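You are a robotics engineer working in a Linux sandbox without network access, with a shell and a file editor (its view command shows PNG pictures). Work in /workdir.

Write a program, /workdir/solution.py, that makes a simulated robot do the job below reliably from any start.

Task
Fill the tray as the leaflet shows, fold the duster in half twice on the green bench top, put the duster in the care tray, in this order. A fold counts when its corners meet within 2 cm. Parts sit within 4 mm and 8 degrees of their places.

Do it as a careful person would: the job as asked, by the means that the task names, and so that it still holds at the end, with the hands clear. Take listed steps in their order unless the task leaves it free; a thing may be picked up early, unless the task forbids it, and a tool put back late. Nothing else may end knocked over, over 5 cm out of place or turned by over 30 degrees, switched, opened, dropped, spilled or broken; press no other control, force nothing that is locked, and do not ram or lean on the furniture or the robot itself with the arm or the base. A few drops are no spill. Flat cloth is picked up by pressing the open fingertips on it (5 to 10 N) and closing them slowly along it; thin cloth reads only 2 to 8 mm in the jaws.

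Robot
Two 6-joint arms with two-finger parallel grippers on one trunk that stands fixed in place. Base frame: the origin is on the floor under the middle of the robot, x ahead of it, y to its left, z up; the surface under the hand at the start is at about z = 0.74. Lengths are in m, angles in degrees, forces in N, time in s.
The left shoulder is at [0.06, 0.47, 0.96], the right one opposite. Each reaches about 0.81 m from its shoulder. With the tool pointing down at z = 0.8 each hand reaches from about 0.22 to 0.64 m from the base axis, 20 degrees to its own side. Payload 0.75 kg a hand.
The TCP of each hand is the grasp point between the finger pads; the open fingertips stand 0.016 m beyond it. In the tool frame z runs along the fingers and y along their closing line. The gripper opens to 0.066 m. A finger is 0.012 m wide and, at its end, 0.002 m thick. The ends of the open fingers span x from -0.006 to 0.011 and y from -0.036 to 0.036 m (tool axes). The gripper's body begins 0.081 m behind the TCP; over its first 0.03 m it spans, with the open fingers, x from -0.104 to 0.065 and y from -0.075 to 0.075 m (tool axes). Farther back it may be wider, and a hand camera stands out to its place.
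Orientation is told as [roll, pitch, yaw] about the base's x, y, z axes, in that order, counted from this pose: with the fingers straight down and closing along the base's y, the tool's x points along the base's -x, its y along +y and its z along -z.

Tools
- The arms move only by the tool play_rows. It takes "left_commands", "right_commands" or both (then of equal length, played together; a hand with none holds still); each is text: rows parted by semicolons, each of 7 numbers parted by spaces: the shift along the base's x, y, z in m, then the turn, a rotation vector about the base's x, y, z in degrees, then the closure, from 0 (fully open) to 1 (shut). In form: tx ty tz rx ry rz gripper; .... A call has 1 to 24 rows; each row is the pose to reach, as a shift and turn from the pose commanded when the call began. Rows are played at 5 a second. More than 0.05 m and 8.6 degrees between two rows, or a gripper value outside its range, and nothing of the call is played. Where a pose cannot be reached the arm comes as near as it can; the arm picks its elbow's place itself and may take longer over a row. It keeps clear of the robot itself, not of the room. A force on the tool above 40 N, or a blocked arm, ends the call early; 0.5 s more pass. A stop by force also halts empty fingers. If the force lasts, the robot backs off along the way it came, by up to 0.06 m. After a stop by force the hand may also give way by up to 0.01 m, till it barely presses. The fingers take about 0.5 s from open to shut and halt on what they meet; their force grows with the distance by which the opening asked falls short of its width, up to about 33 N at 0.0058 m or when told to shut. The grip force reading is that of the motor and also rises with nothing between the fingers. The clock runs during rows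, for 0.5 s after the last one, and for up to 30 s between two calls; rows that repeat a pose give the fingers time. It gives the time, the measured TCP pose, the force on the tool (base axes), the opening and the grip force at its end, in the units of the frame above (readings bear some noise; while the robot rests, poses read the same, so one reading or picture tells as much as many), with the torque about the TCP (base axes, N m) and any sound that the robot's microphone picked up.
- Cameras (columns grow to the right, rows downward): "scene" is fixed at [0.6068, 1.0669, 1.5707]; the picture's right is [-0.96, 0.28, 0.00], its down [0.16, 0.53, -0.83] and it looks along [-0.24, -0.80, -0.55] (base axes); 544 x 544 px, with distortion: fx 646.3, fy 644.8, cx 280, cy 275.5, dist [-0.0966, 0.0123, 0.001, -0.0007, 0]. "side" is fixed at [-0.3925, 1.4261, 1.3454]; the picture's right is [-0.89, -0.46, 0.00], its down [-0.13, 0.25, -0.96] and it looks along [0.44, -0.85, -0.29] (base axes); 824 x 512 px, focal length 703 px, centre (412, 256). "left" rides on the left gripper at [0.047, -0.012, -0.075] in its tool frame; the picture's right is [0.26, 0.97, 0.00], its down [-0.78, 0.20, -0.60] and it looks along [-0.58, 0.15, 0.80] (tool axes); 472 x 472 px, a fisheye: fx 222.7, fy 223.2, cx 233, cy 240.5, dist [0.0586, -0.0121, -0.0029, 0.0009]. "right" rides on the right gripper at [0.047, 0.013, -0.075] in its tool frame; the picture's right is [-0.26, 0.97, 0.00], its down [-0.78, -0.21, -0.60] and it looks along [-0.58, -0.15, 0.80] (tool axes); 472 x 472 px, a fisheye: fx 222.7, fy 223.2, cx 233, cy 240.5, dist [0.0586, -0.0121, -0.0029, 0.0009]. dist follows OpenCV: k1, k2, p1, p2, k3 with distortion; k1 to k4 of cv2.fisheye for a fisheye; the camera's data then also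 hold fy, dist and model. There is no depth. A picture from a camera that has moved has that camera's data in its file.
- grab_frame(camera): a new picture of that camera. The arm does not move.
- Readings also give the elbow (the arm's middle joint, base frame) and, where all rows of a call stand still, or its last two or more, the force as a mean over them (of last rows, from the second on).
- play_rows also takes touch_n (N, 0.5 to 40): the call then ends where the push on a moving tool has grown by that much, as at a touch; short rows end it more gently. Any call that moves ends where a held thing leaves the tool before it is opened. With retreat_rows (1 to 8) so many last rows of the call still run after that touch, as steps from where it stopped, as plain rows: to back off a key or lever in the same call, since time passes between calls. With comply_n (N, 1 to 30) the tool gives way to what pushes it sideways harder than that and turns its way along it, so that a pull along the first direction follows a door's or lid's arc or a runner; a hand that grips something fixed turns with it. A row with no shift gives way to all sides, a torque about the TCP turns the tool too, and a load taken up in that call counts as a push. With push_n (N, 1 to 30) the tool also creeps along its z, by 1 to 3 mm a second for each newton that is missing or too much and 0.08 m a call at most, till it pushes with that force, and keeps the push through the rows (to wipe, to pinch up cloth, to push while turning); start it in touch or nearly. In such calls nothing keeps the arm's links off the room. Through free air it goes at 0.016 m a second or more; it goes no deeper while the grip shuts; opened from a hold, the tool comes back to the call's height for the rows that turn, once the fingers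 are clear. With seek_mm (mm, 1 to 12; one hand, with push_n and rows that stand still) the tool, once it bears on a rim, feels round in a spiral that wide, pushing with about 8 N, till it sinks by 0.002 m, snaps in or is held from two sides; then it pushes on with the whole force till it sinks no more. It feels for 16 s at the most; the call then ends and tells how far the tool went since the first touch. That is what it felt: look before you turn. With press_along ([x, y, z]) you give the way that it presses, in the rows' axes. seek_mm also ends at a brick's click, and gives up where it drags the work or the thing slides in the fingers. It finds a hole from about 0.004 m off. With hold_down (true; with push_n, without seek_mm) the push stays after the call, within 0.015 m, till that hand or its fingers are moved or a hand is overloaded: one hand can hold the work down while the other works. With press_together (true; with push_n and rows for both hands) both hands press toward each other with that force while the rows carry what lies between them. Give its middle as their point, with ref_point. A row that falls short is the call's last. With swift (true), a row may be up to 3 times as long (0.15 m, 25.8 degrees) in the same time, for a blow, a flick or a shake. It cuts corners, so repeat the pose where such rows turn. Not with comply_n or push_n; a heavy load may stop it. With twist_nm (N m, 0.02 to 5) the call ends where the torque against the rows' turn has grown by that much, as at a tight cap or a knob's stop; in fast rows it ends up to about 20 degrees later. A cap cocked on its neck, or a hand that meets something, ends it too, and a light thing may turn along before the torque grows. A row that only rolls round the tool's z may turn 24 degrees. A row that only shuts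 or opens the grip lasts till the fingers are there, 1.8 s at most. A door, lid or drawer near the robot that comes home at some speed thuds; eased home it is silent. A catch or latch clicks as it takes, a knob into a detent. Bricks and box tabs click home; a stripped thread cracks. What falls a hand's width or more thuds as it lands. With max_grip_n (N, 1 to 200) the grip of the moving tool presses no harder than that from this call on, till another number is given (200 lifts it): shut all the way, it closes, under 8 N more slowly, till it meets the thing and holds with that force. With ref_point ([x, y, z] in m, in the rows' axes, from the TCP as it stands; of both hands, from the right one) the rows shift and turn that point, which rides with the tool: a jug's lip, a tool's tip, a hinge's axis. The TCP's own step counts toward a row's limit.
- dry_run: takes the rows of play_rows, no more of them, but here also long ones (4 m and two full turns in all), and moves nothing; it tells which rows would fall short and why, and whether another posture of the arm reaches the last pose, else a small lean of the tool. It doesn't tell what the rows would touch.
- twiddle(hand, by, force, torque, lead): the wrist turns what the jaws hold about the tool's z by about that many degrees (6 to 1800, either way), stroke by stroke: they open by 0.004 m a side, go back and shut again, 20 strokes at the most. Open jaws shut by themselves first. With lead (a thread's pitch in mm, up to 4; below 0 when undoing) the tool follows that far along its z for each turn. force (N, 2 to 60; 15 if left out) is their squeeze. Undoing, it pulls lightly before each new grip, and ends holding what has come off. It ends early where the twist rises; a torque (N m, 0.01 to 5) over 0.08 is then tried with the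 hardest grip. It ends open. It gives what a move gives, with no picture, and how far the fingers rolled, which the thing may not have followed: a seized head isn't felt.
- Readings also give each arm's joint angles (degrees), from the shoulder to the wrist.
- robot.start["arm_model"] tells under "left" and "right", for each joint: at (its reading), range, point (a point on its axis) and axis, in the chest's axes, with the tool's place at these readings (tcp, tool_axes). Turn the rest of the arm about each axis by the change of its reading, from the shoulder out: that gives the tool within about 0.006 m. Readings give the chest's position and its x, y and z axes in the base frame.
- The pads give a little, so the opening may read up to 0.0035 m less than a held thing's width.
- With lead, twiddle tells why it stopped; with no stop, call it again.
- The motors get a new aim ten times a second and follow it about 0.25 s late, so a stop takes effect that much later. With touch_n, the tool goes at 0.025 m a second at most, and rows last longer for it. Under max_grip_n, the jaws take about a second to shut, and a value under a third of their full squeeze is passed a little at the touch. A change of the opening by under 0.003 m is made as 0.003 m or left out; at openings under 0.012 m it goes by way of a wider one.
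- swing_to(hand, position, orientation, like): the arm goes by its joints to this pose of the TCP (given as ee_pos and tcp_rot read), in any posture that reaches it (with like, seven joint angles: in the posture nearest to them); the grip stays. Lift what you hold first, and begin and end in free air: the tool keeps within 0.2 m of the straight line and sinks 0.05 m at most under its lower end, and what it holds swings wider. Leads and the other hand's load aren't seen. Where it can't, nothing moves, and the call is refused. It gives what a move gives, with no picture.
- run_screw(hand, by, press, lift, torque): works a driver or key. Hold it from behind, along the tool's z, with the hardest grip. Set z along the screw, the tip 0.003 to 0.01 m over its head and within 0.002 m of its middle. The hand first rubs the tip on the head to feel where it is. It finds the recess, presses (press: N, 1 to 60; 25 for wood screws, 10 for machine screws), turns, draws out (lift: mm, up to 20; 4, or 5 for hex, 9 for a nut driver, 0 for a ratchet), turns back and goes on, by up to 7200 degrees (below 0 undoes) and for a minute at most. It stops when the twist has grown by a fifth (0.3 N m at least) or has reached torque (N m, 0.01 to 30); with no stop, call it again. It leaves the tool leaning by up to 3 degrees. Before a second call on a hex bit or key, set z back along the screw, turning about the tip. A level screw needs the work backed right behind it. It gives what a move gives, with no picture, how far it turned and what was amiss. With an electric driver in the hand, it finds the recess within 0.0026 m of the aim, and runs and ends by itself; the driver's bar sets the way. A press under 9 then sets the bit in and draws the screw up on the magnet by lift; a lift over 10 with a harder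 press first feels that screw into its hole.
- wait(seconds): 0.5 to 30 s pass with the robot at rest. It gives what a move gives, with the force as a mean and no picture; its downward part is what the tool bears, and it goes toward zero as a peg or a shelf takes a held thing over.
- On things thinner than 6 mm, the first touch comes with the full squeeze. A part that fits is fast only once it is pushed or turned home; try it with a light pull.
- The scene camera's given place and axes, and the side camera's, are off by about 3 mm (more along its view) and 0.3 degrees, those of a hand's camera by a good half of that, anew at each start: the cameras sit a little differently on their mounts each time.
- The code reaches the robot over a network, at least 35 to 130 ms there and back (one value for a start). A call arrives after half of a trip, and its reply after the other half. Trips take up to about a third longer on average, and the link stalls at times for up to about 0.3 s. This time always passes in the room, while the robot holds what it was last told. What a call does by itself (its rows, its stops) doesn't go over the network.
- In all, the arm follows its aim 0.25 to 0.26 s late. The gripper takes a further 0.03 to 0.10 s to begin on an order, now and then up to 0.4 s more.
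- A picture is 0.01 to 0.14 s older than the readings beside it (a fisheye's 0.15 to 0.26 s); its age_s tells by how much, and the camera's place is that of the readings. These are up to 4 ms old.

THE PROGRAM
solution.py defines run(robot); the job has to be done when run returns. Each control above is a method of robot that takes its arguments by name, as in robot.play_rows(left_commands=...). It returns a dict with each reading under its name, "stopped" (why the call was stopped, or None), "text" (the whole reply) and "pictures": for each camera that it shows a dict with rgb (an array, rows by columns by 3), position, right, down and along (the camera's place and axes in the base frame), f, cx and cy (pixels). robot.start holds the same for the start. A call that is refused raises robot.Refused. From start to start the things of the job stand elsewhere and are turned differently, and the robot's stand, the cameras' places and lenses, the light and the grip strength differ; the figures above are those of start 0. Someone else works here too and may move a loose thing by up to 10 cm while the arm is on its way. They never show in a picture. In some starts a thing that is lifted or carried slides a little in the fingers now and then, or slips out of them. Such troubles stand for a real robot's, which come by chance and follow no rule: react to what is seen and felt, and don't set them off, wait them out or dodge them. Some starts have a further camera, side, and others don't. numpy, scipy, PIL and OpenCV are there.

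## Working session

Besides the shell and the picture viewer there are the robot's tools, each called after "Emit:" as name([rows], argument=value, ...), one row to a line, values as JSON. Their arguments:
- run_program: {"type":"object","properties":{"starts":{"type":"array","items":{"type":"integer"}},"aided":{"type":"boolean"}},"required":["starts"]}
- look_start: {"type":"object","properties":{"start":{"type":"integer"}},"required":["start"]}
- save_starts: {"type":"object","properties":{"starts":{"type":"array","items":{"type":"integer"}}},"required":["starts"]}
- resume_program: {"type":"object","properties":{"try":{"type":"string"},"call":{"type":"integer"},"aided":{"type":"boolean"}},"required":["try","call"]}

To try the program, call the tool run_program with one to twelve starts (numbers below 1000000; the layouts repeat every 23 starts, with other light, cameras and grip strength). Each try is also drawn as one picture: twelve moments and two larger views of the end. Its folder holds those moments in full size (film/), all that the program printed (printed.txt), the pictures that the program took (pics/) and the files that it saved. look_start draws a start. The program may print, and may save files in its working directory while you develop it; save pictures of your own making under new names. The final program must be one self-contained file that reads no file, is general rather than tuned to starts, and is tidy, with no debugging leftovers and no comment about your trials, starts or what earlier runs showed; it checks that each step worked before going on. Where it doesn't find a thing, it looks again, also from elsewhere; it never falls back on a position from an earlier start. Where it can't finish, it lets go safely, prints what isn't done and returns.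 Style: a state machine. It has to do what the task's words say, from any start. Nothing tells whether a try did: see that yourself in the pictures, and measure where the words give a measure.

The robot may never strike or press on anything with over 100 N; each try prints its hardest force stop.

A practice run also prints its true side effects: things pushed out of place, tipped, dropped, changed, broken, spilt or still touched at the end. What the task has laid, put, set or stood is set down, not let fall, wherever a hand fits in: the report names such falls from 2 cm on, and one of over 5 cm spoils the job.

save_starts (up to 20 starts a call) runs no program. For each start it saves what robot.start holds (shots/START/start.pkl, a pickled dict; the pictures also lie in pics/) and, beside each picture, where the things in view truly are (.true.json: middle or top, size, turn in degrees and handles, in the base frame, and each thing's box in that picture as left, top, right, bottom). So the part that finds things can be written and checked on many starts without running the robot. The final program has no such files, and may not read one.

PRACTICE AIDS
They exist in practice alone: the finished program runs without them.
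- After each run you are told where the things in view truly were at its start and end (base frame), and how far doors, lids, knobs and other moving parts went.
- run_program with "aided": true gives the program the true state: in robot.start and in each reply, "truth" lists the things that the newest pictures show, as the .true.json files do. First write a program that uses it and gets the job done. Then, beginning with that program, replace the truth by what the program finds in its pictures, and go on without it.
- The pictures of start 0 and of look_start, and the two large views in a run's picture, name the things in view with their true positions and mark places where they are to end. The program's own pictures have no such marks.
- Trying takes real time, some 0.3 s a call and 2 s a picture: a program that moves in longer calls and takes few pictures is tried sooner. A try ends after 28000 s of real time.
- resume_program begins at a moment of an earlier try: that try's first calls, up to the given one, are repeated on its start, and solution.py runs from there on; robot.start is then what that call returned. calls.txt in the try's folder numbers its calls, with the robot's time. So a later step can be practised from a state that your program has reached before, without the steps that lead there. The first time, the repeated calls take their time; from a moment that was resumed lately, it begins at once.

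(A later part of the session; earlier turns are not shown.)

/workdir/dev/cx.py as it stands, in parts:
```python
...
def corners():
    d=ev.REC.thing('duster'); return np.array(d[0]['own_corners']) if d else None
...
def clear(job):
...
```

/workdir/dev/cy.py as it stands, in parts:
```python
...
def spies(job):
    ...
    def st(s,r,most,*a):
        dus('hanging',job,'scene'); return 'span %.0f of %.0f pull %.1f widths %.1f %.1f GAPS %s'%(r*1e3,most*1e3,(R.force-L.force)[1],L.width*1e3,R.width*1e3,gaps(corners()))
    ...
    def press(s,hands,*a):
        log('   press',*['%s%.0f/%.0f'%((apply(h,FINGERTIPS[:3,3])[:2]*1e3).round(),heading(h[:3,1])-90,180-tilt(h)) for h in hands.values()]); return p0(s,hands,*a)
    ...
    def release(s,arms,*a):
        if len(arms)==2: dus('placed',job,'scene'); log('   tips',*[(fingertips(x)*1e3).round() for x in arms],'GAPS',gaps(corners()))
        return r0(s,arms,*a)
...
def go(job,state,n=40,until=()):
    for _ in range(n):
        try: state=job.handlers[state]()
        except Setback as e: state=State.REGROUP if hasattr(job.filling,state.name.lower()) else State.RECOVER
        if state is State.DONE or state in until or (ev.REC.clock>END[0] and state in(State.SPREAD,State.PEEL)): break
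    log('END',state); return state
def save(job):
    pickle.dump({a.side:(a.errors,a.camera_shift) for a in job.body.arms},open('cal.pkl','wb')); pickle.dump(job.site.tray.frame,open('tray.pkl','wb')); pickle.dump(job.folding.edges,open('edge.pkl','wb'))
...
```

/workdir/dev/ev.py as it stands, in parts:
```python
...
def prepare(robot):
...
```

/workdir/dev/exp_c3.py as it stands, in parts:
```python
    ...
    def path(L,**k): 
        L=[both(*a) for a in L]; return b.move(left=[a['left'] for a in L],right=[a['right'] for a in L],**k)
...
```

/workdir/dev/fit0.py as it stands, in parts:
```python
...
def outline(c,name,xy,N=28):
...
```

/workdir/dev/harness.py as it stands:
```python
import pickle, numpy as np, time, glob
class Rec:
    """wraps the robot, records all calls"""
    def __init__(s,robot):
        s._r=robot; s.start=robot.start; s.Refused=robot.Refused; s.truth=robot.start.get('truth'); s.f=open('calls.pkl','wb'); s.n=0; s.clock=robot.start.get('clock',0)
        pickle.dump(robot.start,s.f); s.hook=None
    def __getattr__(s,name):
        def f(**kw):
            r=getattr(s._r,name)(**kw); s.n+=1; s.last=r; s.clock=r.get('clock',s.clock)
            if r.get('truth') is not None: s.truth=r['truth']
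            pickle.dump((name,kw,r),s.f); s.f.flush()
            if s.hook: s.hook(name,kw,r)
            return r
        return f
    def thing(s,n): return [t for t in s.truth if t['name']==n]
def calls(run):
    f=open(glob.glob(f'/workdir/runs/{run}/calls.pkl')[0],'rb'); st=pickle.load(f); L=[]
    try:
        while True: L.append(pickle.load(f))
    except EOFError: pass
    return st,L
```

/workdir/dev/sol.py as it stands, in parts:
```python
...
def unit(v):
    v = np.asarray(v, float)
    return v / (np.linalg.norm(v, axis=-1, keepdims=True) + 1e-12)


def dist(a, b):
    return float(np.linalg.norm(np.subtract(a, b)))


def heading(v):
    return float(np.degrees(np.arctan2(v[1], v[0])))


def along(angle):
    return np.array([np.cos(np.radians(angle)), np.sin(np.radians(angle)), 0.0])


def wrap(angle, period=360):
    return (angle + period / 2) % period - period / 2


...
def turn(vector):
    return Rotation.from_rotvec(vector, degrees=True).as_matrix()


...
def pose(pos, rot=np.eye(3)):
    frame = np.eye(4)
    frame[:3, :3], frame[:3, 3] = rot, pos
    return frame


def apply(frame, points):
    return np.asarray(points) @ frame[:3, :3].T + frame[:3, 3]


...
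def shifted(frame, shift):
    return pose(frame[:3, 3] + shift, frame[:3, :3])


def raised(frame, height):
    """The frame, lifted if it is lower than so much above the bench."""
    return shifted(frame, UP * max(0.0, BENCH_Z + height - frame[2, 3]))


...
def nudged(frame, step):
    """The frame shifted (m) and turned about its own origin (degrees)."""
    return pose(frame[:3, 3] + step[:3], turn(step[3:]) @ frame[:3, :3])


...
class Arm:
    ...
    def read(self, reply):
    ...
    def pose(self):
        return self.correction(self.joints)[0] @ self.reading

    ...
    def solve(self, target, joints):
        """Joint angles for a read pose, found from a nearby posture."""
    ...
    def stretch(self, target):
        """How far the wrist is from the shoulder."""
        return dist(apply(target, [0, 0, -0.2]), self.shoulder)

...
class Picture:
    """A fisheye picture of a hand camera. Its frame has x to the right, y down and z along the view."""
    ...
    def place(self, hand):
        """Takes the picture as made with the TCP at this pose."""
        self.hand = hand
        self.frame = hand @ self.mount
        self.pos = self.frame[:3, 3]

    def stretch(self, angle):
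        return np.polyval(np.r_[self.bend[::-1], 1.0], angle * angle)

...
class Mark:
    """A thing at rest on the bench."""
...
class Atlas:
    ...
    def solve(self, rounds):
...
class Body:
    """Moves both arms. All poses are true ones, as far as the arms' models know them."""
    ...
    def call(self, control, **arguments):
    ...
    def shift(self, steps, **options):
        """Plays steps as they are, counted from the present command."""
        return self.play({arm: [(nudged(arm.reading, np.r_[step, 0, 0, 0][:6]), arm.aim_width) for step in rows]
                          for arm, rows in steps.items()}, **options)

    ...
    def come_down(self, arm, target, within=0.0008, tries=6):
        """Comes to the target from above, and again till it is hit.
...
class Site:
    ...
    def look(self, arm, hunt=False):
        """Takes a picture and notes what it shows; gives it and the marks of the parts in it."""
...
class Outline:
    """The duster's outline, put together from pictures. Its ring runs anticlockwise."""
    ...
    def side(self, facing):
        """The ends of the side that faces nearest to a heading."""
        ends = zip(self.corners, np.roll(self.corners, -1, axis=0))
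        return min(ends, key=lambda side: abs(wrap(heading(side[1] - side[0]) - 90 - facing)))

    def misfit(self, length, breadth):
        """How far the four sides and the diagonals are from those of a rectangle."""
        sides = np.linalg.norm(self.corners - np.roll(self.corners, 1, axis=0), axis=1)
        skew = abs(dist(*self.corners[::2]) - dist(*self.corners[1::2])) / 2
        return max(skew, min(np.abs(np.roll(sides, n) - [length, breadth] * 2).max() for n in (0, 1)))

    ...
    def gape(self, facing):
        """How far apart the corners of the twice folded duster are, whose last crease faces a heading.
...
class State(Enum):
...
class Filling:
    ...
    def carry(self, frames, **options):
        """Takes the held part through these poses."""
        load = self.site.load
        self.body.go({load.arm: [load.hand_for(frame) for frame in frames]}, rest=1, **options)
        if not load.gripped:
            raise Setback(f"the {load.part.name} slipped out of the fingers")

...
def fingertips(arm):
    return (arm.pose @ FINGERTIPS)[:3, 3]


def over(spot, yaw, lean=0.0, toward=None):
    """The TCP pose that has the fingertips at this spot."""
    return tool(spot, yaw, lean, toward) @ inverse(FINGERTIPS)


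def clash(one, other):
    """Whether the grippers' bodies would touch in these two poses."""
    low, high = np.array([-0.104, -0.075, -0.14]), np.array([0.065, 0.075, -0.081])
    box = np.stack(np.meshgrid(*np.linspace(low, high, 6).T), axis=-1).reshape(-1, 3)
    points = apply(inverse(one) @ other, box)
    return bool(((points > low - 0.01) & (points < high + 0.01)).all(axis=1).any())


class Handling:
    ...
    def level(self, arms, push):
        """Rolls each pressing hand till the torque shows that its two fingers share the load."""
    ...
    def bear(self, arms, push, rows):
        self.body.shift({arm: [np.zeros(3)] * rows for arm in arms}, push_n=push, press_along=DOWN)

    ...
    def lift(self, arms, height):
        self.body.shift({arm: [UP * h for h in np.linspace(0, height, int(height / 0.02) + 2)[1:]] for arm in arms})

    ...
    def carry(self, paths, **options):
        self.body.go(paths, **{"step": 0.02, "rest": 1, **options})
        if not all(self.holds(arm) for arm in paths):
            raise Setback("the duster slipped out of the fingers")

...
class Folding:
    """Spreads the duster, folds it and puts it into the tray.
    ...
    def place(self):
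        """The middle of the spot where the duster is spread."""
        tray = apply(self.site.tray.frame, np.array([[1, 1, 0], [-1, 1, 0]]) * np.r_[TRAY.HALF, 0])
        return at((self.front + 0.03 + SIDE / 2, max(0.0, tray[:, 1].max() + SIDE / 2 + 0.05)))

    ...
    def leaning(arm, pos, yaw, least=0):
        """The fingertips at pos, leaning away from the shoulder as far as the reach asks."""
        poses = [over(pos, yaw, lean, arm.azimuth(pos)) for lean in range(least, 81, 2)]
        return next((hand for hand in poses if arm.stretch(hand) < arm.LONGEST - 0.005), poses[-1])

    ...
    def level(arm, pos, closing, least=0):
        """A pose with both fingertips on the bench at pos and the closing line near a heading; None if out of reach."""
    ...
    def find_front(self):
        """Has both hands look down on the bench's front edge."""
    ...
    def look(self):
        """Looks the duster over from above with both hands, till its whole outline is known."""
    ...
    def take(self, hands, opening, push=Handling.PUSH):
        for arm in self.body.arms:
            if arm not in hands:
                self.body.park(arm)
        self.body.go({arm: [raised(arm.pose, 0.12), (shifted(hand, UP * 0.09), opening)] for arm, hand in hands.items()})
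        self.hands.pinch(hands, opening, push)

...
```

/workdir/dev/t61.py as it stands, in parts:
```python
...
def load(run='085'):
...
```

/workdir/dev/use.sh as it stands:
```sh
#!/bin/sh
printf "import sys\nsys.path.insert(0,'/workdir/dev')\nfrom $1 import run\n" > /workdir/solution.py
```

```bash
cd /workdir/dev; grep -l -i "class Fake\|class Mock\|class Sim" *.py; cat rz.py; cat rp.py; cat t74.py | head -60
```

```text
mock.py
rp.py
"""resumed cloth experiments"""
from cy import *
from rs import resume
def variant(): return int(os.path.basename(os.getcwd())[:3])-int(open('/workdir/dev/first').read())
def start(robot,run):
    job=resume(robot,run); spies(job); job.site.tray=Mark(TRAY,pickle.load(open(f'/workdir/runs/{run}/tray.pkl','rb'))); job.site.look=lambda *a,**k:None
    f=job.folding; f.edges=pickle.load(open(f'/workdir/runs/{run}/edge.pkl','rb')); f.spot=at((0.42,0))
    for a in job.body.arms:
        if a.width<0.012: a.aim_width=0
    return job
def here(): return '%s_%s'%(open('/workdir/dev/base').read().strip(),os.path.basename(os.getcwd()).split('_')[1])
def pairs(job,tag,n=110):
    job.body.call('grab_frame',camera='scene'); c=corners()*1e3
    log('  P',tag,*['%d%d%s'%(i,j,(c[i]-c[j]).round().astype(int)) for i in range(4) for j in range(i) if dist(c[i],c[j])<n],'abs',*[q.round().astype(int) for q in c])
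"""rp.py run last: replays a try through sol94, keeps the site's state at each look -> runs/run/looks.pkl"""
import sys,pickle,importlib,numpy as np,os
from harness import calls
S=importlib.import_module(os.environ.get('SOL','sol94'))
run,last=sys.argv[1],int(sys.argv[2]); st,L=calls(run)
class End(BaseException): pass
class Fake:
    class Refused(Exception): pass
    start=st; n=0
    def __getattr__(s,name):
        def f(**kw):
            if s.n>=min(last,len(L)): raise End()
            n,k,r=L[s.n]
            if n!=name: print('diverged',s.n,n,name); raise End()
            s.n+=1; return r
        return f
R=Fake(); job=S.Job(R); out={}
look=S.Site.look
def spy(s,arm,hunt=False):
    before=dict(parts=[(m.shape.name,m.frame) for m in s.parts],tray=s.tray and s.tray.frame,load=s.load and (s.load.part.name,s.load.frame))
    r=look(s,arm,hunt)
    out[R.n-1]=dict(before=before,side=arm.side,errors=arm.errors.copy(),shift=arm.camera_shift,tone=arm.bench_tone,tray=s.tray and s.tray.frame,seen=s.tray_seen,steps=list(s.steps),parts=[(m.shape.name,m.frame) for m in s.parts],bare=s.bare.copy(),yellow=s.yellow.copy())
    return r
S.Site.look=spy
S.Folding.spread=lambda s:(_ for _ in ()).throw(End())
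job.handlers[S.State.SPREAD]=lambda:S.Folding.spread(0)
try: job.run()
except End: pass
pickle.dump(out,open(f'/workdir/runs/{run}/looks.pkl','wb')); print(run,R.n,len(out))
"""fold 1: top corner minus bottom corner (x toward the crease, y outward), after the fold and after the slide"""
import glob,re,numpy as np,os
np.set_printoptions(precision=0,suppress=True,linewidth=200)
f=lambda s:np.array(re.findall(r'\((-?\d+) (-?\d+) (\d+)\)',s),float)
A=[];B=[]
for d in sorted(glob.glob('/workdir/runs/094_start*')+glob.glob('/workdir/runs/09[0-3]_start*')+glob.glob('/workdir/runs/08[5-9]_start*')):
    if not os.path.exists(d+'/log.txt'): continue
    L=open(d+'/log.txt').read().split('\n')
    looks=[(i,f(L[i-1]),float(l.split('area ')[1].split()[0])) for i,l in enumerate(L) if ' look area' in l and 'TRUE look' in L[i-1]]
    for (i,a,ar),(j,b,br),nxt in zip(looks,looks[1:],looks[2:]+[None]):
        if ar>0.9 and 0.42<br<0.6 and any(l.endswith(' FOLD') for l in L[i:j]) and len(a)==4:
            left=np.argsort(-a[:,1]); out=[]
            pairs=[sorted(left[:2],key=lambda k:a[k,0]),sorted(left[2:],key=lambda k:a[k,0])]   # near (top), far (bottom)
            def offs(c):
                y=c[pairs[0],:2].mean(0)-c[pairs[1],:2].mean(0); y/=np.linalg.norm(y); x=np.array([y[1],-y[0]])
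                return np.array([[(c[t,:2]-c[bo,:2])@x,s*(c[t,:2]-c[bo,:2])@y] for (t,bo),s in zip(pairs,(1,-1))]).ravel()
            A.append(offs(b)); s=''
            if nxt and 0.42<nxt[2]<0.6 and any(l.endswith(' SLIDE') for l in L[j:nxt[0]]): B.append(offs(nxt[1])-A[-1]); s=offs(nxt[1])
            side=[np.linalg.norm(a[p[0]]-a[p[1]]) for p in pairs]
            print(d[14:],L[j].split()[0],A[-1],s,'sides',np.array(side),'dz',np.array([b[t,2]-b[bo,2] for t,bo in pairs]))
print(np.median(A,0).round(1).tolist(),np.std(A,0).round(1).tolist(),np.median(B,0).round(1).tolist(),np.std(B,0).round(1).tolist())
```

```bash
cd /workdir/dev; cat mock.py; cat t42.py | head -20
```

```text
import sys,json,os,importlib
from base import *
class Mock:
    class Refused(Exception): pass
    def __init__(s,n=0):
        s.start=pickle.load(open(f'/workdir/shots/{n}/start.pkl','rb'))
        s.start['truth']=json.load(open(f'/workdir/shots/{n}/pics/000_scene.true.json'))['things']
        s.st={k:v for k,v in s.start.items() if k!='pictures'}
    def play_rows(s,**k):
        n=set()
        for h in('left','right'):
            if h+'_commands' in k:
                rows=np.array([[float(x) for x in r.split()] for r in k[h+'_commands'].split(';')]); assert len(rows)<=24; n.add(len(rows))
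                d=np.diff(np.vstack([np.zeros(7),rows]),axis=0); m=3 if k.get('swift') else 1
                assert np.linalg.norm(d[:,:3],axis=1).max()<0.05*m,d
                assert np.isfinite(rows).all()
                r=rows[-1]; p=np.array(s.st[h+'_ee_pos'])+r[:3]; p[2]=max(p[2],0.756)
                s.st[h+'_ee_pos']=list(p); s.st[h+'_tcp_rot']=list(to_rpy(rv(r[3:6])@from_rpy(s.st[h+'_tcp_rot']))); s.st[h+"_gripper_width"]=max(0.002,0.066*(1-r[6]))
        assert len(n)==1
        s.st['clock']+=0.2*len(rows)+0.5
        return dict(s.st,pictures={})
    def grab_frame(s,camera): return dict(stopped=None,pictures={camera:s.start['pictures'][camera]},truth=s.start['truth'])
    def wait(s,seconds): return dict(s.st,pictures={})
if __name__=='__main__':
    os.chdir('/tmp'); importlib.import_module(sys.argv[1]).run(Mock())
"""flat states: shear seen against true, from each picture and both"""
from data import *
import os,sys
def flats(runs):
  for d in sorted(sum((glob.glob('/workdir/runs/%s_*'%r) for r in runs),[])):
    run=d[14:]
    if not os.path.exists(d+'/cal.pkl'): continue
    st,L=calls(run); arms={h:Arm(h,st) for h in('left','right')}
    for h,(e,c) in pickle.load(open(d+'/cal.pkl','rb')).items(): arms[h].errors,arms[h].camera_shift=e,c
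    prev=None
    for i,(n,k,r) in enumerate(L):
        if 'left_ee_pos' in r:
            for a in arms.values(): a.read(r)
        if n=='grab_frame' and k['camera'] in arms:
            t=[t for t in r['truth'] if t['name']=='duster']
            if not t: prev=None; continue
            c=np.array(t[0]['own_corners']); D=np.linalg.norm(c[:,None]-c,axis=2)
            if min(D[j,(j+1)%4] for j in range(4))<0.23 or t[0]['top_z']>0.8: continue
            p=Picture(r['pictures'][k['camera']],arms[k['camera']]); p.i=i+1; p.run=run
            if k['camera']=='right' and prev is not None and prev.i==i: yield prev,p,c
```

```bash
cd /workdir/dev; cat > e46.py <<'E'
"""ways to mend a stack, then the new stow"""
from cy import *
N=int(os.path.basename(os.getcwd()).split('start')[1]) if 'start' in os.getcwd() else 0
def worst():
    c=corners(); return max(dist(p,q) for p in c for q in c)
def local(f,tag):
    c=corners(); R=turn(UP*f.facing); q=(c-np.r_[np.median(c[:,:2],0),BENCH_Z])@R*1e3
    log('  RESULT',tag,'gap %.0f'%(worst()*1e3),' '.join('(%3.0f %3.0f %2.0f)'%tuple(x) for x in q))
def see(f,tag):
    o=f.look(); a,b=o.side(f.facing); f.facing=heading(b-a)-90
    local(f,tag+' gape %.0f fit %.0f top %.0f'%(o.gape(f.facing)*1e3,o.misfit(SIDE/2,SIDE/2)*1e3,ev.REC.thing('duster')[0]['top_z']*1e3-740))
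def stack_frame(f):
    start,corner=f.outline.side(f.facing+90); return pose(corner,turn(UP*heading(start-corner)))
def outlier(f):
    """the step that brings a corner that stands out back, in the stack's axes"""
    q=corners()@stack_frame(f)[:3,:3]; k=q[:,0].argmin(); rest=np.delete(q,k,0); step=(rest.mean(0)-q[k])*[1,1,0]
    return step if step[0]>0.008 and dist(step,0)>0.014 else None
def push(f,step):
    b,H,o=f.body,f.hands,f.outline; L,R=b.arms; F=stack_frame(f)
    x,y=(loc:=(o.ring-F[:2,3])@F[:2,:2]).T; near=loc[(x<0.05)&(y>-0.06)]; outer=near[(near@along(160)[:2]).argmax()]
    closed=o.side(f.facing)[0]; spot=closed+F[:3,:3]@[-0.025,0.05,0]
    hands={R:over(spot,f.facing,25,60),L:over(apply(F,np.r_[outer+[0.004,-0.008],0]),f.facing-90,15,-45)}
    log('   clash',clash(*hands.values()),'step',step*1e3)
    b.go({a:[raised(a.pose,0.12),(shifted(h,UP*0.09),FULL_OPEN if a is R else 0.002)] for a,h in hands.items()})
    H.press({R:hands[R]},FULL_OPEN); H.press({L:hands[L]},0.002,8); H.bear(b.arms,9,3)
    b.call('grab_frame',camera='left'); local(f,'held')
    goal=fingertips(L)+F[:3,:3]@(step-[0.002,0,0]); t0=fingertips(L)
    for _ in range(4):
        miss=(goal-fingertips(L))*[1,1,0]
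        if dist(miss,0)<0.003: break
        b.shift({L:np.outer([0.3,0.6,1,1],miss),R:np.zeros((4,3))},push_n=9,press_along=DOWN)
    b.call('grab_frame',camera='left'); local(f,'pushed %s'%((fingertips(L)-t0)*1e3))
    H.lift([L],0.06); H.lift([R],0.06); see(f,'PUSH')
def iron(f):
    b,H,o=f.body,f.hands,f.outline; L,R=b.arms; F=stack_frame(f)
    far=o.side(f.facing)[1]; right=o.side(f.facing+180)[1]
    hands={L:over(far+F[:3,:3]@[-0.014,-0.018,0],f.facing,20,-60),R:over(right+F[:3,:3]@[0.018,0.014,0],f.facing+90,20,60)}
    log('   clash',clash(*hands.values()))
    b.go({a:[raised(a.pose,0.12),(shifted(h,UP*0.09),0.02)] for a,h in hands.items()})
    H.press(hands,0.02); H.lift(b.arms,0.06); see(f,'IRON')
def dangle(f,shake):
    b,H,o=f.body,f.hands,f.outline; L,R=b.arms
    corner=o.side(f.facing)[0]; inward=unit(o.middle-corner); yaw=heading(inward)-90
    f.take({R:over(corner+0.028*inward,yaw,15)},0.05)
    mid=at((f.front+0.15,f.place[1])); way=-inward
    at_=lambda past,h:f.leaning(R,mid+way*past+UP*h,yaw,15)
    H.carry({R:[over(fingertips(R)+UP*0.05,yaw,15),over(o.middle+UP*0.15,yaw,15),at_(-0.09,0.22)]},step=0.025)
    b.call('grab_frame',camera='side' if 'side' in b.robot.start['pictures'] else 'scene'); local(f,'dangling')
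    if shake:
        v=np.cross(UP,way)*0.03; b.shift({R:[v,v,-v*0.6,-v,v*0.6,v,-v*0.6,-v,v*0.4,0*v,0*v,0*v]+[UP*0.045,0*v]*4+[0*v]*3},swift=True,step=0.14)
        b.call('grab_frame',camera='scene'); local(f,'shaken')
    H.carry({R:[at_(*p) for p in [(-0.13,0.2),(-0.115,0.155),(-0.05,0.12),(0.01,0.07),(0.056,0.025),(0.073,0.008)]]},step=0.018)
    H.release([R],0.024); f.spot=mid; see(f,'SHAKE' if shake else 'DANGLE')
def trials(f):
    see(f,'FIRST')
    if worst()>0.06: return
    for _ in range(2):
        if (step:=outlier(f)) is not None and worst()>0.017: push(f,step)
    if worst()>0.017 and N%2: iron(f)
    if worst()>0.015 or N%3==0: dangle(f,N%4==3)
    if 0.015<worst()<0.06: dangle(f,N%4!=3)
    if (step:=outlier(f)) is not None and 0.017<worst()<0.06: push(f,step)
def run(robot):
    job=prepare(robot); spies(job); job.handlers[State.SURVEY](); clear(job); f=job.folding; b=job.body; f.find_front(); save(job)
    limit=float(open('/workdir/dev/patience').read()); Folding.tolerance=property(lambda s:0.07)
    state=State.SPREAD
    while b.clock<limit+100 and not(b.clock>limit-100 and state in(State.SPREAD,State.PEEL,State.UNPACK,State.HANG)):
        try:
            last,state=state,job.handlers[state]()
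            if last is State.FOLD and f.folds==2: trials(f)
            if last is State.REVIEW and state is State.PEEL and f.folds==1 and f.outline.misfit(SIDE,SIDE/2)<0.03 and f.reviews<3:
                f.reviews=1; a,c=f.outline.side(f.facing); f.facing=heading(c-a)-90; f.plan=np.clip(wrap(-90-f.facing),-105,105)
                state=State.SLIDE if abs(f.plan)>18 else State.FOLD
            if state is State.INSPECT: state=State.UNPACK
        except Exception as e:
            log('TROUBLE',traceback.format_exc()[-400:]); state=State.RECOVER
    log('END',state)
E
cat > kin.py <<'E'
"""a kinematic stand-in for the robot that begins at a look of an earlier try"""
import sys,os,pickle,importlib
from cy import *
from harness import calls
class Kin:
    class Refused(Exception): pass
    def __init__(s,run,n):
        s.start,s.L=calls(run); s.arms={h:Arm(h,s.start) for h in('left','right')}; s.n=n; s.cal=pickle.load(open(f'/workdir/runs/{run}/cal.pkl','rb')); s.pics=[]; s.low=9
        for h,(e,c) in s.cal.items(): s.arms[h].errors,s.arms[h].camera_shift=e,c
        for i,(name,k,r) in enumerate(s.L[:n]):
            if 'left_ee_pos' in r:
                s.st={q:v for q,v in r.items() if 'reach' not in q}
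                for a in s.arms.values(): a.read(r)
            if i>=n-2: s.pics.append(Picture(r['pictures'][k['camera']],s.arms[k['camera']])); s.truth=r['truth']
    def play_rows(s,**k):
        for h,a in s.arms.items():
            if h+'_commands' in k:
                rows=np.array([[float(x) for x in r.split()] for r in k[h+'_commands'].split(';')]); assert len(rows)<=24
                d=np.diff(np.vstack([np.zeros(7),rows]),axis=0); m=3 if k.get('swift') else 1
                assert np.linalg.norm(d[:,:3],axis=1).max()<0.05*m and np.linalg.norm(d[:,3:6],axis=1).max()<8.6*m,d
                j=a.joints
                for r in rows:
                    T=nudged(a.reading,r[:6]); j=a.solve(T,j); over_=np.abs(j-a.range.mean(1))-np.ptp(a.range,axis=1)/2
                    if over_.max()>0 or a.stretch(T)>0.595: print('   LIMIT',h,T[:3,3]*1e3,j,round(a.stretch(T),3))
                s.st[h+'_ee_pos']=list(T[:3,3]); s.st[h+'_tcp_rot']=list(Rotation.from_matrix(T[:3,:3]@FINGERS_DOWN).as_euler('xyz',degrees=True)); s.st[h+'_gripper_width']=max(0.002,0.066*(1-r[6]))
                J=np.array(s.st[h+'_joint angles']); J[Arm.JOINTS]=j; s.st[h+'_joint angles']=list(J); s.st[h+'_ft_force']=[0,0,k.get('push_n',0)]; s.st[h+'_torque']=[0,0,0]; a.read(s.st)
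        if clash(*(a.pose for a in s.arms.values())): print('   CLASH')
        s.st['clock']+=0.2*len(rows)+0.5
        return dict(s.st,stopped=None,truth=s.truth)
    def grab_frame(s,camera): return dict(s.st,stopped=None,pictures=s.start['pictures'],truth=s.truth)
def stand_in(run,n):
    os.makedirs('/tmp/kin',exist_ok=True); os.chdir('/tmp/kin'); K=Kin(run,n); job=prepare(K); ev.LOG=sys.stdout; ev.REC.truth=K.truth; f=job.folding
    for a in job.body.arms: a.errors,a.camera_shift=K.cal[a.side]; a.read(K.st)
    job.site.tray=Mark(TRAY,pickle.load(open(f'/workdir/runs/{run}/tray.pkl','rb'))); f.edges=pickle.load(open(f'/workdir/runs/{run}/edge.pkl','rb')); job.site.look=lambda *a,**k:None
    f.outline=Outline(K.pics); f.spot=f.outline.middle; f.folds=2; Folding.look=lambda s:s.outline; Body.picture=lambda s,arm:K.pics[arm.side=='right']
    return job
E
cat > t77.py <<'E'
from kin import *
import e46
run,n=sys.argv[1],int(sys.argv[2])
L=open(f'/workdir/runs/{run}/log.txt').read().split('\n'); i=[k for k,l in enumerate(L) if l.endswith(' FOLD') and int(l.split()[0])==n][0]
k=next(k for k in range(i,len(L)) if ' look area' in L[k])
job=stand_in(run,int(L[k].split()[0])); f=job.folding; e46.N=3; e46.trials(f)
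s=State.REVIEW; Folding.tolerance=property(lambda s:0.07); s=job.handlers[s](); print(s,f.plan); job.handlers[State.SLIDE](); f.facing-=f.plan; print(job.handlers[State.STOW](), job.body.clock)
E
python t77.py 094_start102 413 2>&1 | cut -c1-200 | grep -v come_down; python t77.py 094_start110 450 2>&1 | cut -c1-200 | grep -v come_down | grep -E "LIMIT|CLASH|clash|Err|State"
```

```text
0 0   RESULT FIRST gape 33 fit 22 top 23 gap 21 (  2   4  1) ( -1   1  2) (-15  -8  1) (  2  -1  2)
0 0    clash True step [15.5154  9.7151  0.    ]
   CLASH
   CLASH
   CLASH
   CLASH
   CLASH
   CLASH
11 740   RESULT held gap 21 (  2   4  1) ( -1   1  2) (-15  -8  1) (  2  -1  2)
   CLASH
13 741   RESULT pushed [13.6091 10.089   0.0811] gap 21 (  2   4  1) ( -1   1  2) (-15  -8  1) (  2  -1  2)
   CLASH
15 744   RESULT PUSH gape 33 fit 22 top 23 gap 21 (  2   4  1) ( -1   1  2) (-15  -8  1) (  2  -1  2)
15 744    clash True step [15.5154  9.7151  0.    ]
   CLASH
   CLASH
   CLASH
   CLASH
   CLASH
   CLASH
26 759   RESULT held gap 21 (  2   4  1) ( -1   1  2) (-15  -8  1) (  2  -1  2)
   CLASH
28 760   RESULT pushed [13.6091 10.089   0.0811] gap 21 (  2   4  1) ( -1   1  2) (-15  -8  1) (  2  -1  2)
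   CLASH
30 763   RESULT PUSH gape 33 fit 22 top 23 gap 21 (  2   4  1) ( -1   1  2) (-15  -8  1) (  2  -1  2)
30 763    clash False
   CLASH
   CLASH
37 776   RESULT IRON gape 33 fit 22 top 23 gap 21 (  2   4  1) ( -1   1  2) (-15  -8  1) (  2  -1  2)
47 794   RESULT dangling gap 21 (  2   4  1) ( -1   1  2) (-15  -8  1) (  2  -1  2)
49 799   RESULT shaken gap 21 (  2   4  1) ( -1   1  2) (-15  -8  1) (  2  -1  2)
52 806   RESULT SHAKE gape 33 fit 22 top 23 gap 21 (  2   4  1) ( -1   1  2) (-15  -8  1) (  2  -1  2)
61 820   RESULT dangling gap 21 (  2   4  1) ( -1   1  2) (-15  -8  1) (  2  -1  2)
64 827   RESULT DANGLE gape 33 fit 22 top 23 gap 21 (  2   4  1) ( -1   1  2) (-15  -8  1) (  2  -1  2)
64 827    clash True step [15.5154  9.7151  0.    ]
   CLASH
   CLASH
   CLASH
   CLASH
   CLASH
   CLASH
75 844   RESULT held gap 21 (  2   4  1) ( -1   1  2) (-15  -8  1) (  2  -1  2)
   CLASH
77 845   RESULT pushed [13.6091 10.089   0.0811] gap 21 (  2   4  1) ( -1   1  2) (-15  -8  1) (  2  -1  2)
   CLASH
79 848   RESULT PUSH gape 33 fit 22 top 23 gap 21 (  2   4  1) ( -1   1  2) (-15  -8  1) (  2  -1  2)
79 848 REVIEW
State.SLIDE -43.02833196607082
79 848 SLIDE
87 864 STOW
88 868 CRASH Traceback (most recent call last):
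  File "/workdir/dev/ev.py", line 27, in g
    try: return getattr(h.__self__,h.__name__)() if hasattr(h,'__self__') else h()
                ~~~~~~~~~~~~~~~~~~~~~~~~~~~~~~^^
  File "/workdir/dev/sol.py", line 2134, in stow
    site.view_tray()
    ~~~~~~~~~~~~~~^^
  File "/workdir/dev/sol.py", line 970, in view_tray
    picture, _ = self.look(self.body.right, hunt=True)
    ^^^^^^^^^^
TypeError: cannot unpack non-iterable NoneType object

Traceback (most recent call last):
  File "/workdir/dev/t77.py", line 7, in <module>
    s=State.REVIEW; Folding.tolerance=property(lambda s:0.07); s=job.handlers[s](); print(s,f.plan); job.handlers[State.SLIDE](); f.facing-=f.plan; print(job.handlers[State.STOW](), job.body.clock)
                                                                                                                                                          ~~~~~~~~~~~~~~~~~~~~~~~~^^
  File "/workdir/dev/ev.py", line 27, in g
    try: return getattr(h.__self__,h.__name__)() if hasattr(h,'__self__') else h()
                ~~~~~~~~~~~~~~~~~~~~~~~~~~~~~~^^
  File "/workdir/dev/sol.py", line 2134, in stow
    site.view_tray()
    ~~~~~~~~~~~~~~^^
  File "/workdir/dev/sol.py", line 970, in view_tray
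    picture, _ = self.look(self.body.right, hunt=True)
    ^^^^^^^^^^
TypeError: cannot unpack non-iterable NoneType object
0 0    clash True step [11.5705 24.2558 -0.    ]
   CLASH
   CLASH
   CLASH
   CLASH
   CLASH
   CLASH
   CLASH
   CLASH
15 783    clash True step [11.5705 24.2558 -0.    ]
   CLASH
   CLASH
   CLASH
   CLASH
   CLASH
   CLASH
   CLASH
   CLASH
30 801    clash False
64 866    clash True step [11.5705 24.2558 -0.    ]
   CLASH
   CLASH
   CLASH
   CLASH
   CLASH
   CLASH
   CLASH
   CLASH
State.SLIDE -35.95486840459972
TypeError: cannot unpack non-iterable NoneType object
    s=State.REVIEW; Folding.tolerance=property(lambda s:0.07); s=job.handlers[s](); print(s,f.plan); job.handlers[State.SLIDE](); f.facing-=f.plan; print(job.handlers[State.STOW](), job.body.clock)
TypeError: cannot unpack non-iterable NoneType object
```

```bash
cd /workdir/dev; python - <<'E'
s=open('e46.py').read()
s=s.replace("F[:3,:3]@[-0.025,0.05,0]","F[:3,:3]@[-0.038,0.024,0]").replace("R:over(spot,f.facing,25,60)","R:over(spot,f.facing+90,28)").replace("f.facing-90,15,-45)","f.facing-90,15)")
s=s.replace("FULL_OPEN if a is R else 0.002","0.04 if a is R else 0.002").replace("H.press({R:hands[R]},FULL_OPEN)","H.press({R:hands[R]},0.04)")
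s=s.replace("L:over(far+F[:3,:3]@[-0.014,-0.018,0],f.facing,20,-60),R:over(right+F[:3,:3]@[0.018,0.014,0],f.facing+90,20,60)","L:over(far+F[:3,:3]@[-0.016,-0.012,0],f.facing-90,20),R:over(right+F[:3,:3]@[0.018,0.014,0],f.facing+90,22)").replace("0.09),0.02)","0.09),0.012)").replace("H.press(hands,0.02)","H.press(hands,0.012)")
open('e46.py','w').write(s)
s=open('kin.py').read().replace("job.site.look=lambda *a,**k:None","job.site.look=lambda *a,**k:(K.pics[1],[])"); open('kin.py','w').write(s)
E
for a in "094_start102 413" "094_start110 450" "094_start108 668" "094_start103 632"; do python t77.py $a 2>&1 | cut -c1-200 | grep -v come_down | grep -E "LIMIT|CLASH|clash|Err|State|Setb"; echo; done
```

```text
0 0    clash True step [15.5154  9.7151  0.    ]
   CLASH
   CLASH
   CLASH
   CLASH
   CLASH
   CLASH
   CLASH
   CLASH
   CLASH
   CLASH
   CLASH
15 743    clash True step [15.5154  9.7151  0.    ]
   CLASH
   CLASH
   CLASH
   CLASH
   CLASH
   CLASH
   CLASH
   CLASH
   CLASH
   CLASH
   CLASH
30 761    clash True
   CLASH
   CLASH
   CLASH
   CLASH
   CLASH
   CLASH
   CLASH
64 825    clash True step [15.5154  9.7151  0.    ]
   CLASH
   CLASH
   CLASH
   CLASH
   CLASH
   CLASH
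   CLASH
   CLASH
   CLASH
   CLASH
   CLASH
State.SLIDE -43.02833196607082
    s=State.REVIEW; Folding.tolerance=property(lambda s:0.07); s=job.handlers[s](); print(s,f.plan); job.handlers[State.SLIDE](); f.facing-=f.plan; print(job.handlers[State.STOW](), job.body.clock)
    raise Setback("the tray is not in sight")
sol.Setback: the tray is not in sight

0 0    clash True step [11.5705 24.2558 -0.    ]
   CLASH
   CLASH
   CLASH
   CLASH
   CLASH
   CLASH
   CLASH
15 782    clash True step [11.5705 24.2558 -0.    ]
   CLASH
   CLASH
   CLASH
   CLASH
   CLASH
   CLASH
   CLASH
30 800    clash True
   CLASH
   CLASH
   CLASH
   CLASH
   CLASH
   CLASH
64 863    clash True step [11.5705 24.2558 -0.    ]
   CLASH
   CLASH
   CLASH
   CLASH
   CLASH
   CLASH
   CLASH
State.SLIDE -35.95486840459972
    s=State.REVIEW; Folding.tolerance=property(lambda s:0.07); s=job.handlers[s](); print(s,f.plan); job.handlers[State.SLIDE](); f.facing-=f.plan; print(job.handlers[State.STOW](), job.body.clock)
    raise Setback("the tray is not in sight")
sol.Setback: the tray is not in sight

0 0    clash True step [14.3894 15.6152 -0.    ]
   CLASH
   CLASH
   CLASH
   CLASH
   CLASH
   CLASH
   CLASH
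   CLASH
   CLASH
   CLASH
   CLASH
15 1194    clash True step [14.3894 15.6152 -0.    ]
   CLASH
   CLASH
   CLASH
   CLASH
   CLASH
   CLASH
   CLASH
   CLASH
   CLASH
   CLASH
   CLASH
30 1213    clash True
   CLASH
   CLASH
   CLASH
   CLASH
   CLASH
   CLASH
   CLASH
64 1276    clash True step [14.3894 15.6152 -0.    ]
   CLASH
   CLASH
   CLASH
   CLASH
   CLASH
   CLASH
   CLASH
   CLASH
   CLASH
   CLASH
   CLASH
State.SLIDE -38.41363091347881
    s=State.REVIEW; Folding.tolerance=property(lambda s:0.07); s=job.handlers[s](); print(s,f.plan); job.handlers[State.SLIDE](); f.facing-=f.plan; print(job.handlers[State.STOW](), job.body.clock)
    raise Setback("the tray is not in sight")
sol.Setback: the tray is not in sight

0 0    clash True step [22.0624  6.1485  0.    ]
   CLASH
   CLASH
   CLASH
   CLASH
   CLASH
   CLASH
   CLASH
   CLASH
   CLASH
   CLASH
   CLASH
15 1360    clash True step [22.0624  6.1485  0.    ]
   CLASH
   CLASH
   CLASH
   CLASH
   CLASH
   CLASH
   CLASH
   CLASH
   CLASH
   CLASH
   CLASH
30 1378    clash False
64 1441    clash True step [22.0624  6.1485  0.    ]
   CLASH
   CLASH
   CLASH
   CLASH
   CLASH
   CLASH
   CLASH
   CLASH
   CLASH
   CLASH
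   CLASH
State.SLIDE -35.21691104715927
    s=State.REVIEW; Folding.tolerance=property(lambda s:0.07); s=job.handlers[s](); print(s,f.plan); job.handlers[State.SLIDE](); f.facing-=f.plan; print(job.handlers[State.STOW](), job.body.clock)
    raise Setback("the tray is not in sight")
sol.Setback: the tray is not in sight
```

```bash
cd /workdir/dev; python - <<'E'
s=open('e46.py').read()
s=s.replace("    hands={R:over(spot,f.facing+90,28),L:over(apply(F,np.r_[outer+[0.004,-0.008],0]),f.facing-90,15)}\n",
"""    for lean in range(16,40,2):
        hands={R:over(spot,f.facing+90,lean+14),L:over(apply(F,np.r_[outer+[0.004,-0.008],0]),f.facing-90,lean)}
        if not clash(hands[R],shifted(hands[L],F[:3,:3]@step)) and not clash(hands[R],hands[L]) and not clash(hands[R],shifted(hands[L],UP*0.06)): break
    log('   lean',lean)
""")
s=s.replace("    hands={L:over(far+F[:3,:3]@[-0.016,-0.012,0],f.facing-90,20),R:over(right+F[:3,:3]@[0.018,0.014,0],f.facing+90,22)}\n",
"""    for lean in range(20,44,2):
        hands={L:over(far+F[:3,:3]@[-0.016,-0.012,0],f.facing-90,lean),R:over(right+F[:3,:3]@[0.018,0.014,0],f.facing+90,lean+6)}
        if not clash(*hands.values()): break
""")
s=s.replace("    H.press({R:hands[R]},0.04); H.press({L:hands[L]},0.002,8); H.bear(b.arms,9,3)\n",
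"""    wide={R:0.04,L:0.002}
    b.go({a:[(shifted(h,UP*0.06),wide[a]),shifted(h,UP*0.03)] for a,h in hands.items()},rest=1)
    b.come_down(L,shifted(hands[L],UP*0.016),within=0.0012,tries=4)
    b.shift({a:[(h[:3,3]-a.pos)*(1 if a is R else UP)*s for s in (0.3,0.6,0.8,1)] for a,h in hands.items()}); H.level(hands,9)
""")
s=s.replace("H.lift([L],0.06); H.lift([R],0.06); see","H.lift([L],0.02); H.lift(b.arms,0.06); see")
s=s.replace(" and not clash(hands[R],shifted(hands[L],UP*0.06))","")
open('e46.py','w').write(s)
s=open('kin.py').read().replace("job.site.look=lambda *a,**k:(K.pics[1],[])","job.site.view_tray=lambda *a,**k:K.pics[1]"); open('kin.py','w').write(s)
E
for a in "094_start102 413" "094_start110 450" "094_start108 668" "094_start103 632"; do python t77.py $a 2>&1 | cut -c1-200 | grep -v come_down | grep -E "LIMIT|CLASH|clash|Err|State|Setb|lean" | uniq -c; echo; done
```

```text
      1 0 0    lean 24
      1 0 0    clash False step [15.5154  9.7151  0.    ]
      1 10 735    lean 24
      1 10 735    clash False step [15.5154  9.7151  0.    ]
      1 20 746    clash False
      1 54 809    lean 24
      1 54 809    clash False step [15.5154  9.7151  0.    ]
      1 State.SLIDE -43.02833196607082
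      1 State.CONFIRM 860.2999999999996

      1 0 0    lean 20
      1 0 0    clash False step [11.5705 24.2558 -0.    ]
      1 10 774    lean 20
      1 10 774    clash False step [11.5705 24.2558 -0.    ]
      1 20 784    clash False
      1 54 847    lean 20
      1 54 847    clash False step [11.5705 24.2558 -0.    ]
      1 State.SLIDE -35.95486840459972
      1 State.CONFIRM 895.6999999999995

      1 0 0    lean 26
      1 0 0    clash False step [14.3894 15.6152 -0.    ]
      1 10 1186    lean 26
      1 10 1186    clash False step [14.3894 15.6152 -0.    ]
      1 20 1197    clash False
      1 54 1260    lean 26
      1 54 1260    clash False step [14.3894 15.6152 -0.    ]
      1 State.SLIDE -38.41363091347881
      1 State.CONFIRM 1309.1999999999975

      1 0 0    lean 26
      1 0 0    clash False step [22.0624  6.1485  0.    ]
      1 10 1352    lean 26
      1 10 1352    clash False step [22.0624  6.1485  0.    ]
      1 20 1363    clash False
      1 54 1426    lean 26
      1 54 1426    clash False step [22.0624  6.1485  0.    ]
      1 State.SLIDE -35.21691104715927
      1 State.CONFIRM 1475.299999999998
```

```bash
cd /workdir; echo 820 > dev/patience; sh dev/use.sh e46; cat solution.py
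```

```text
import sys
sys.path.insert(0,'/workdir/dev')
from e46 import run
```

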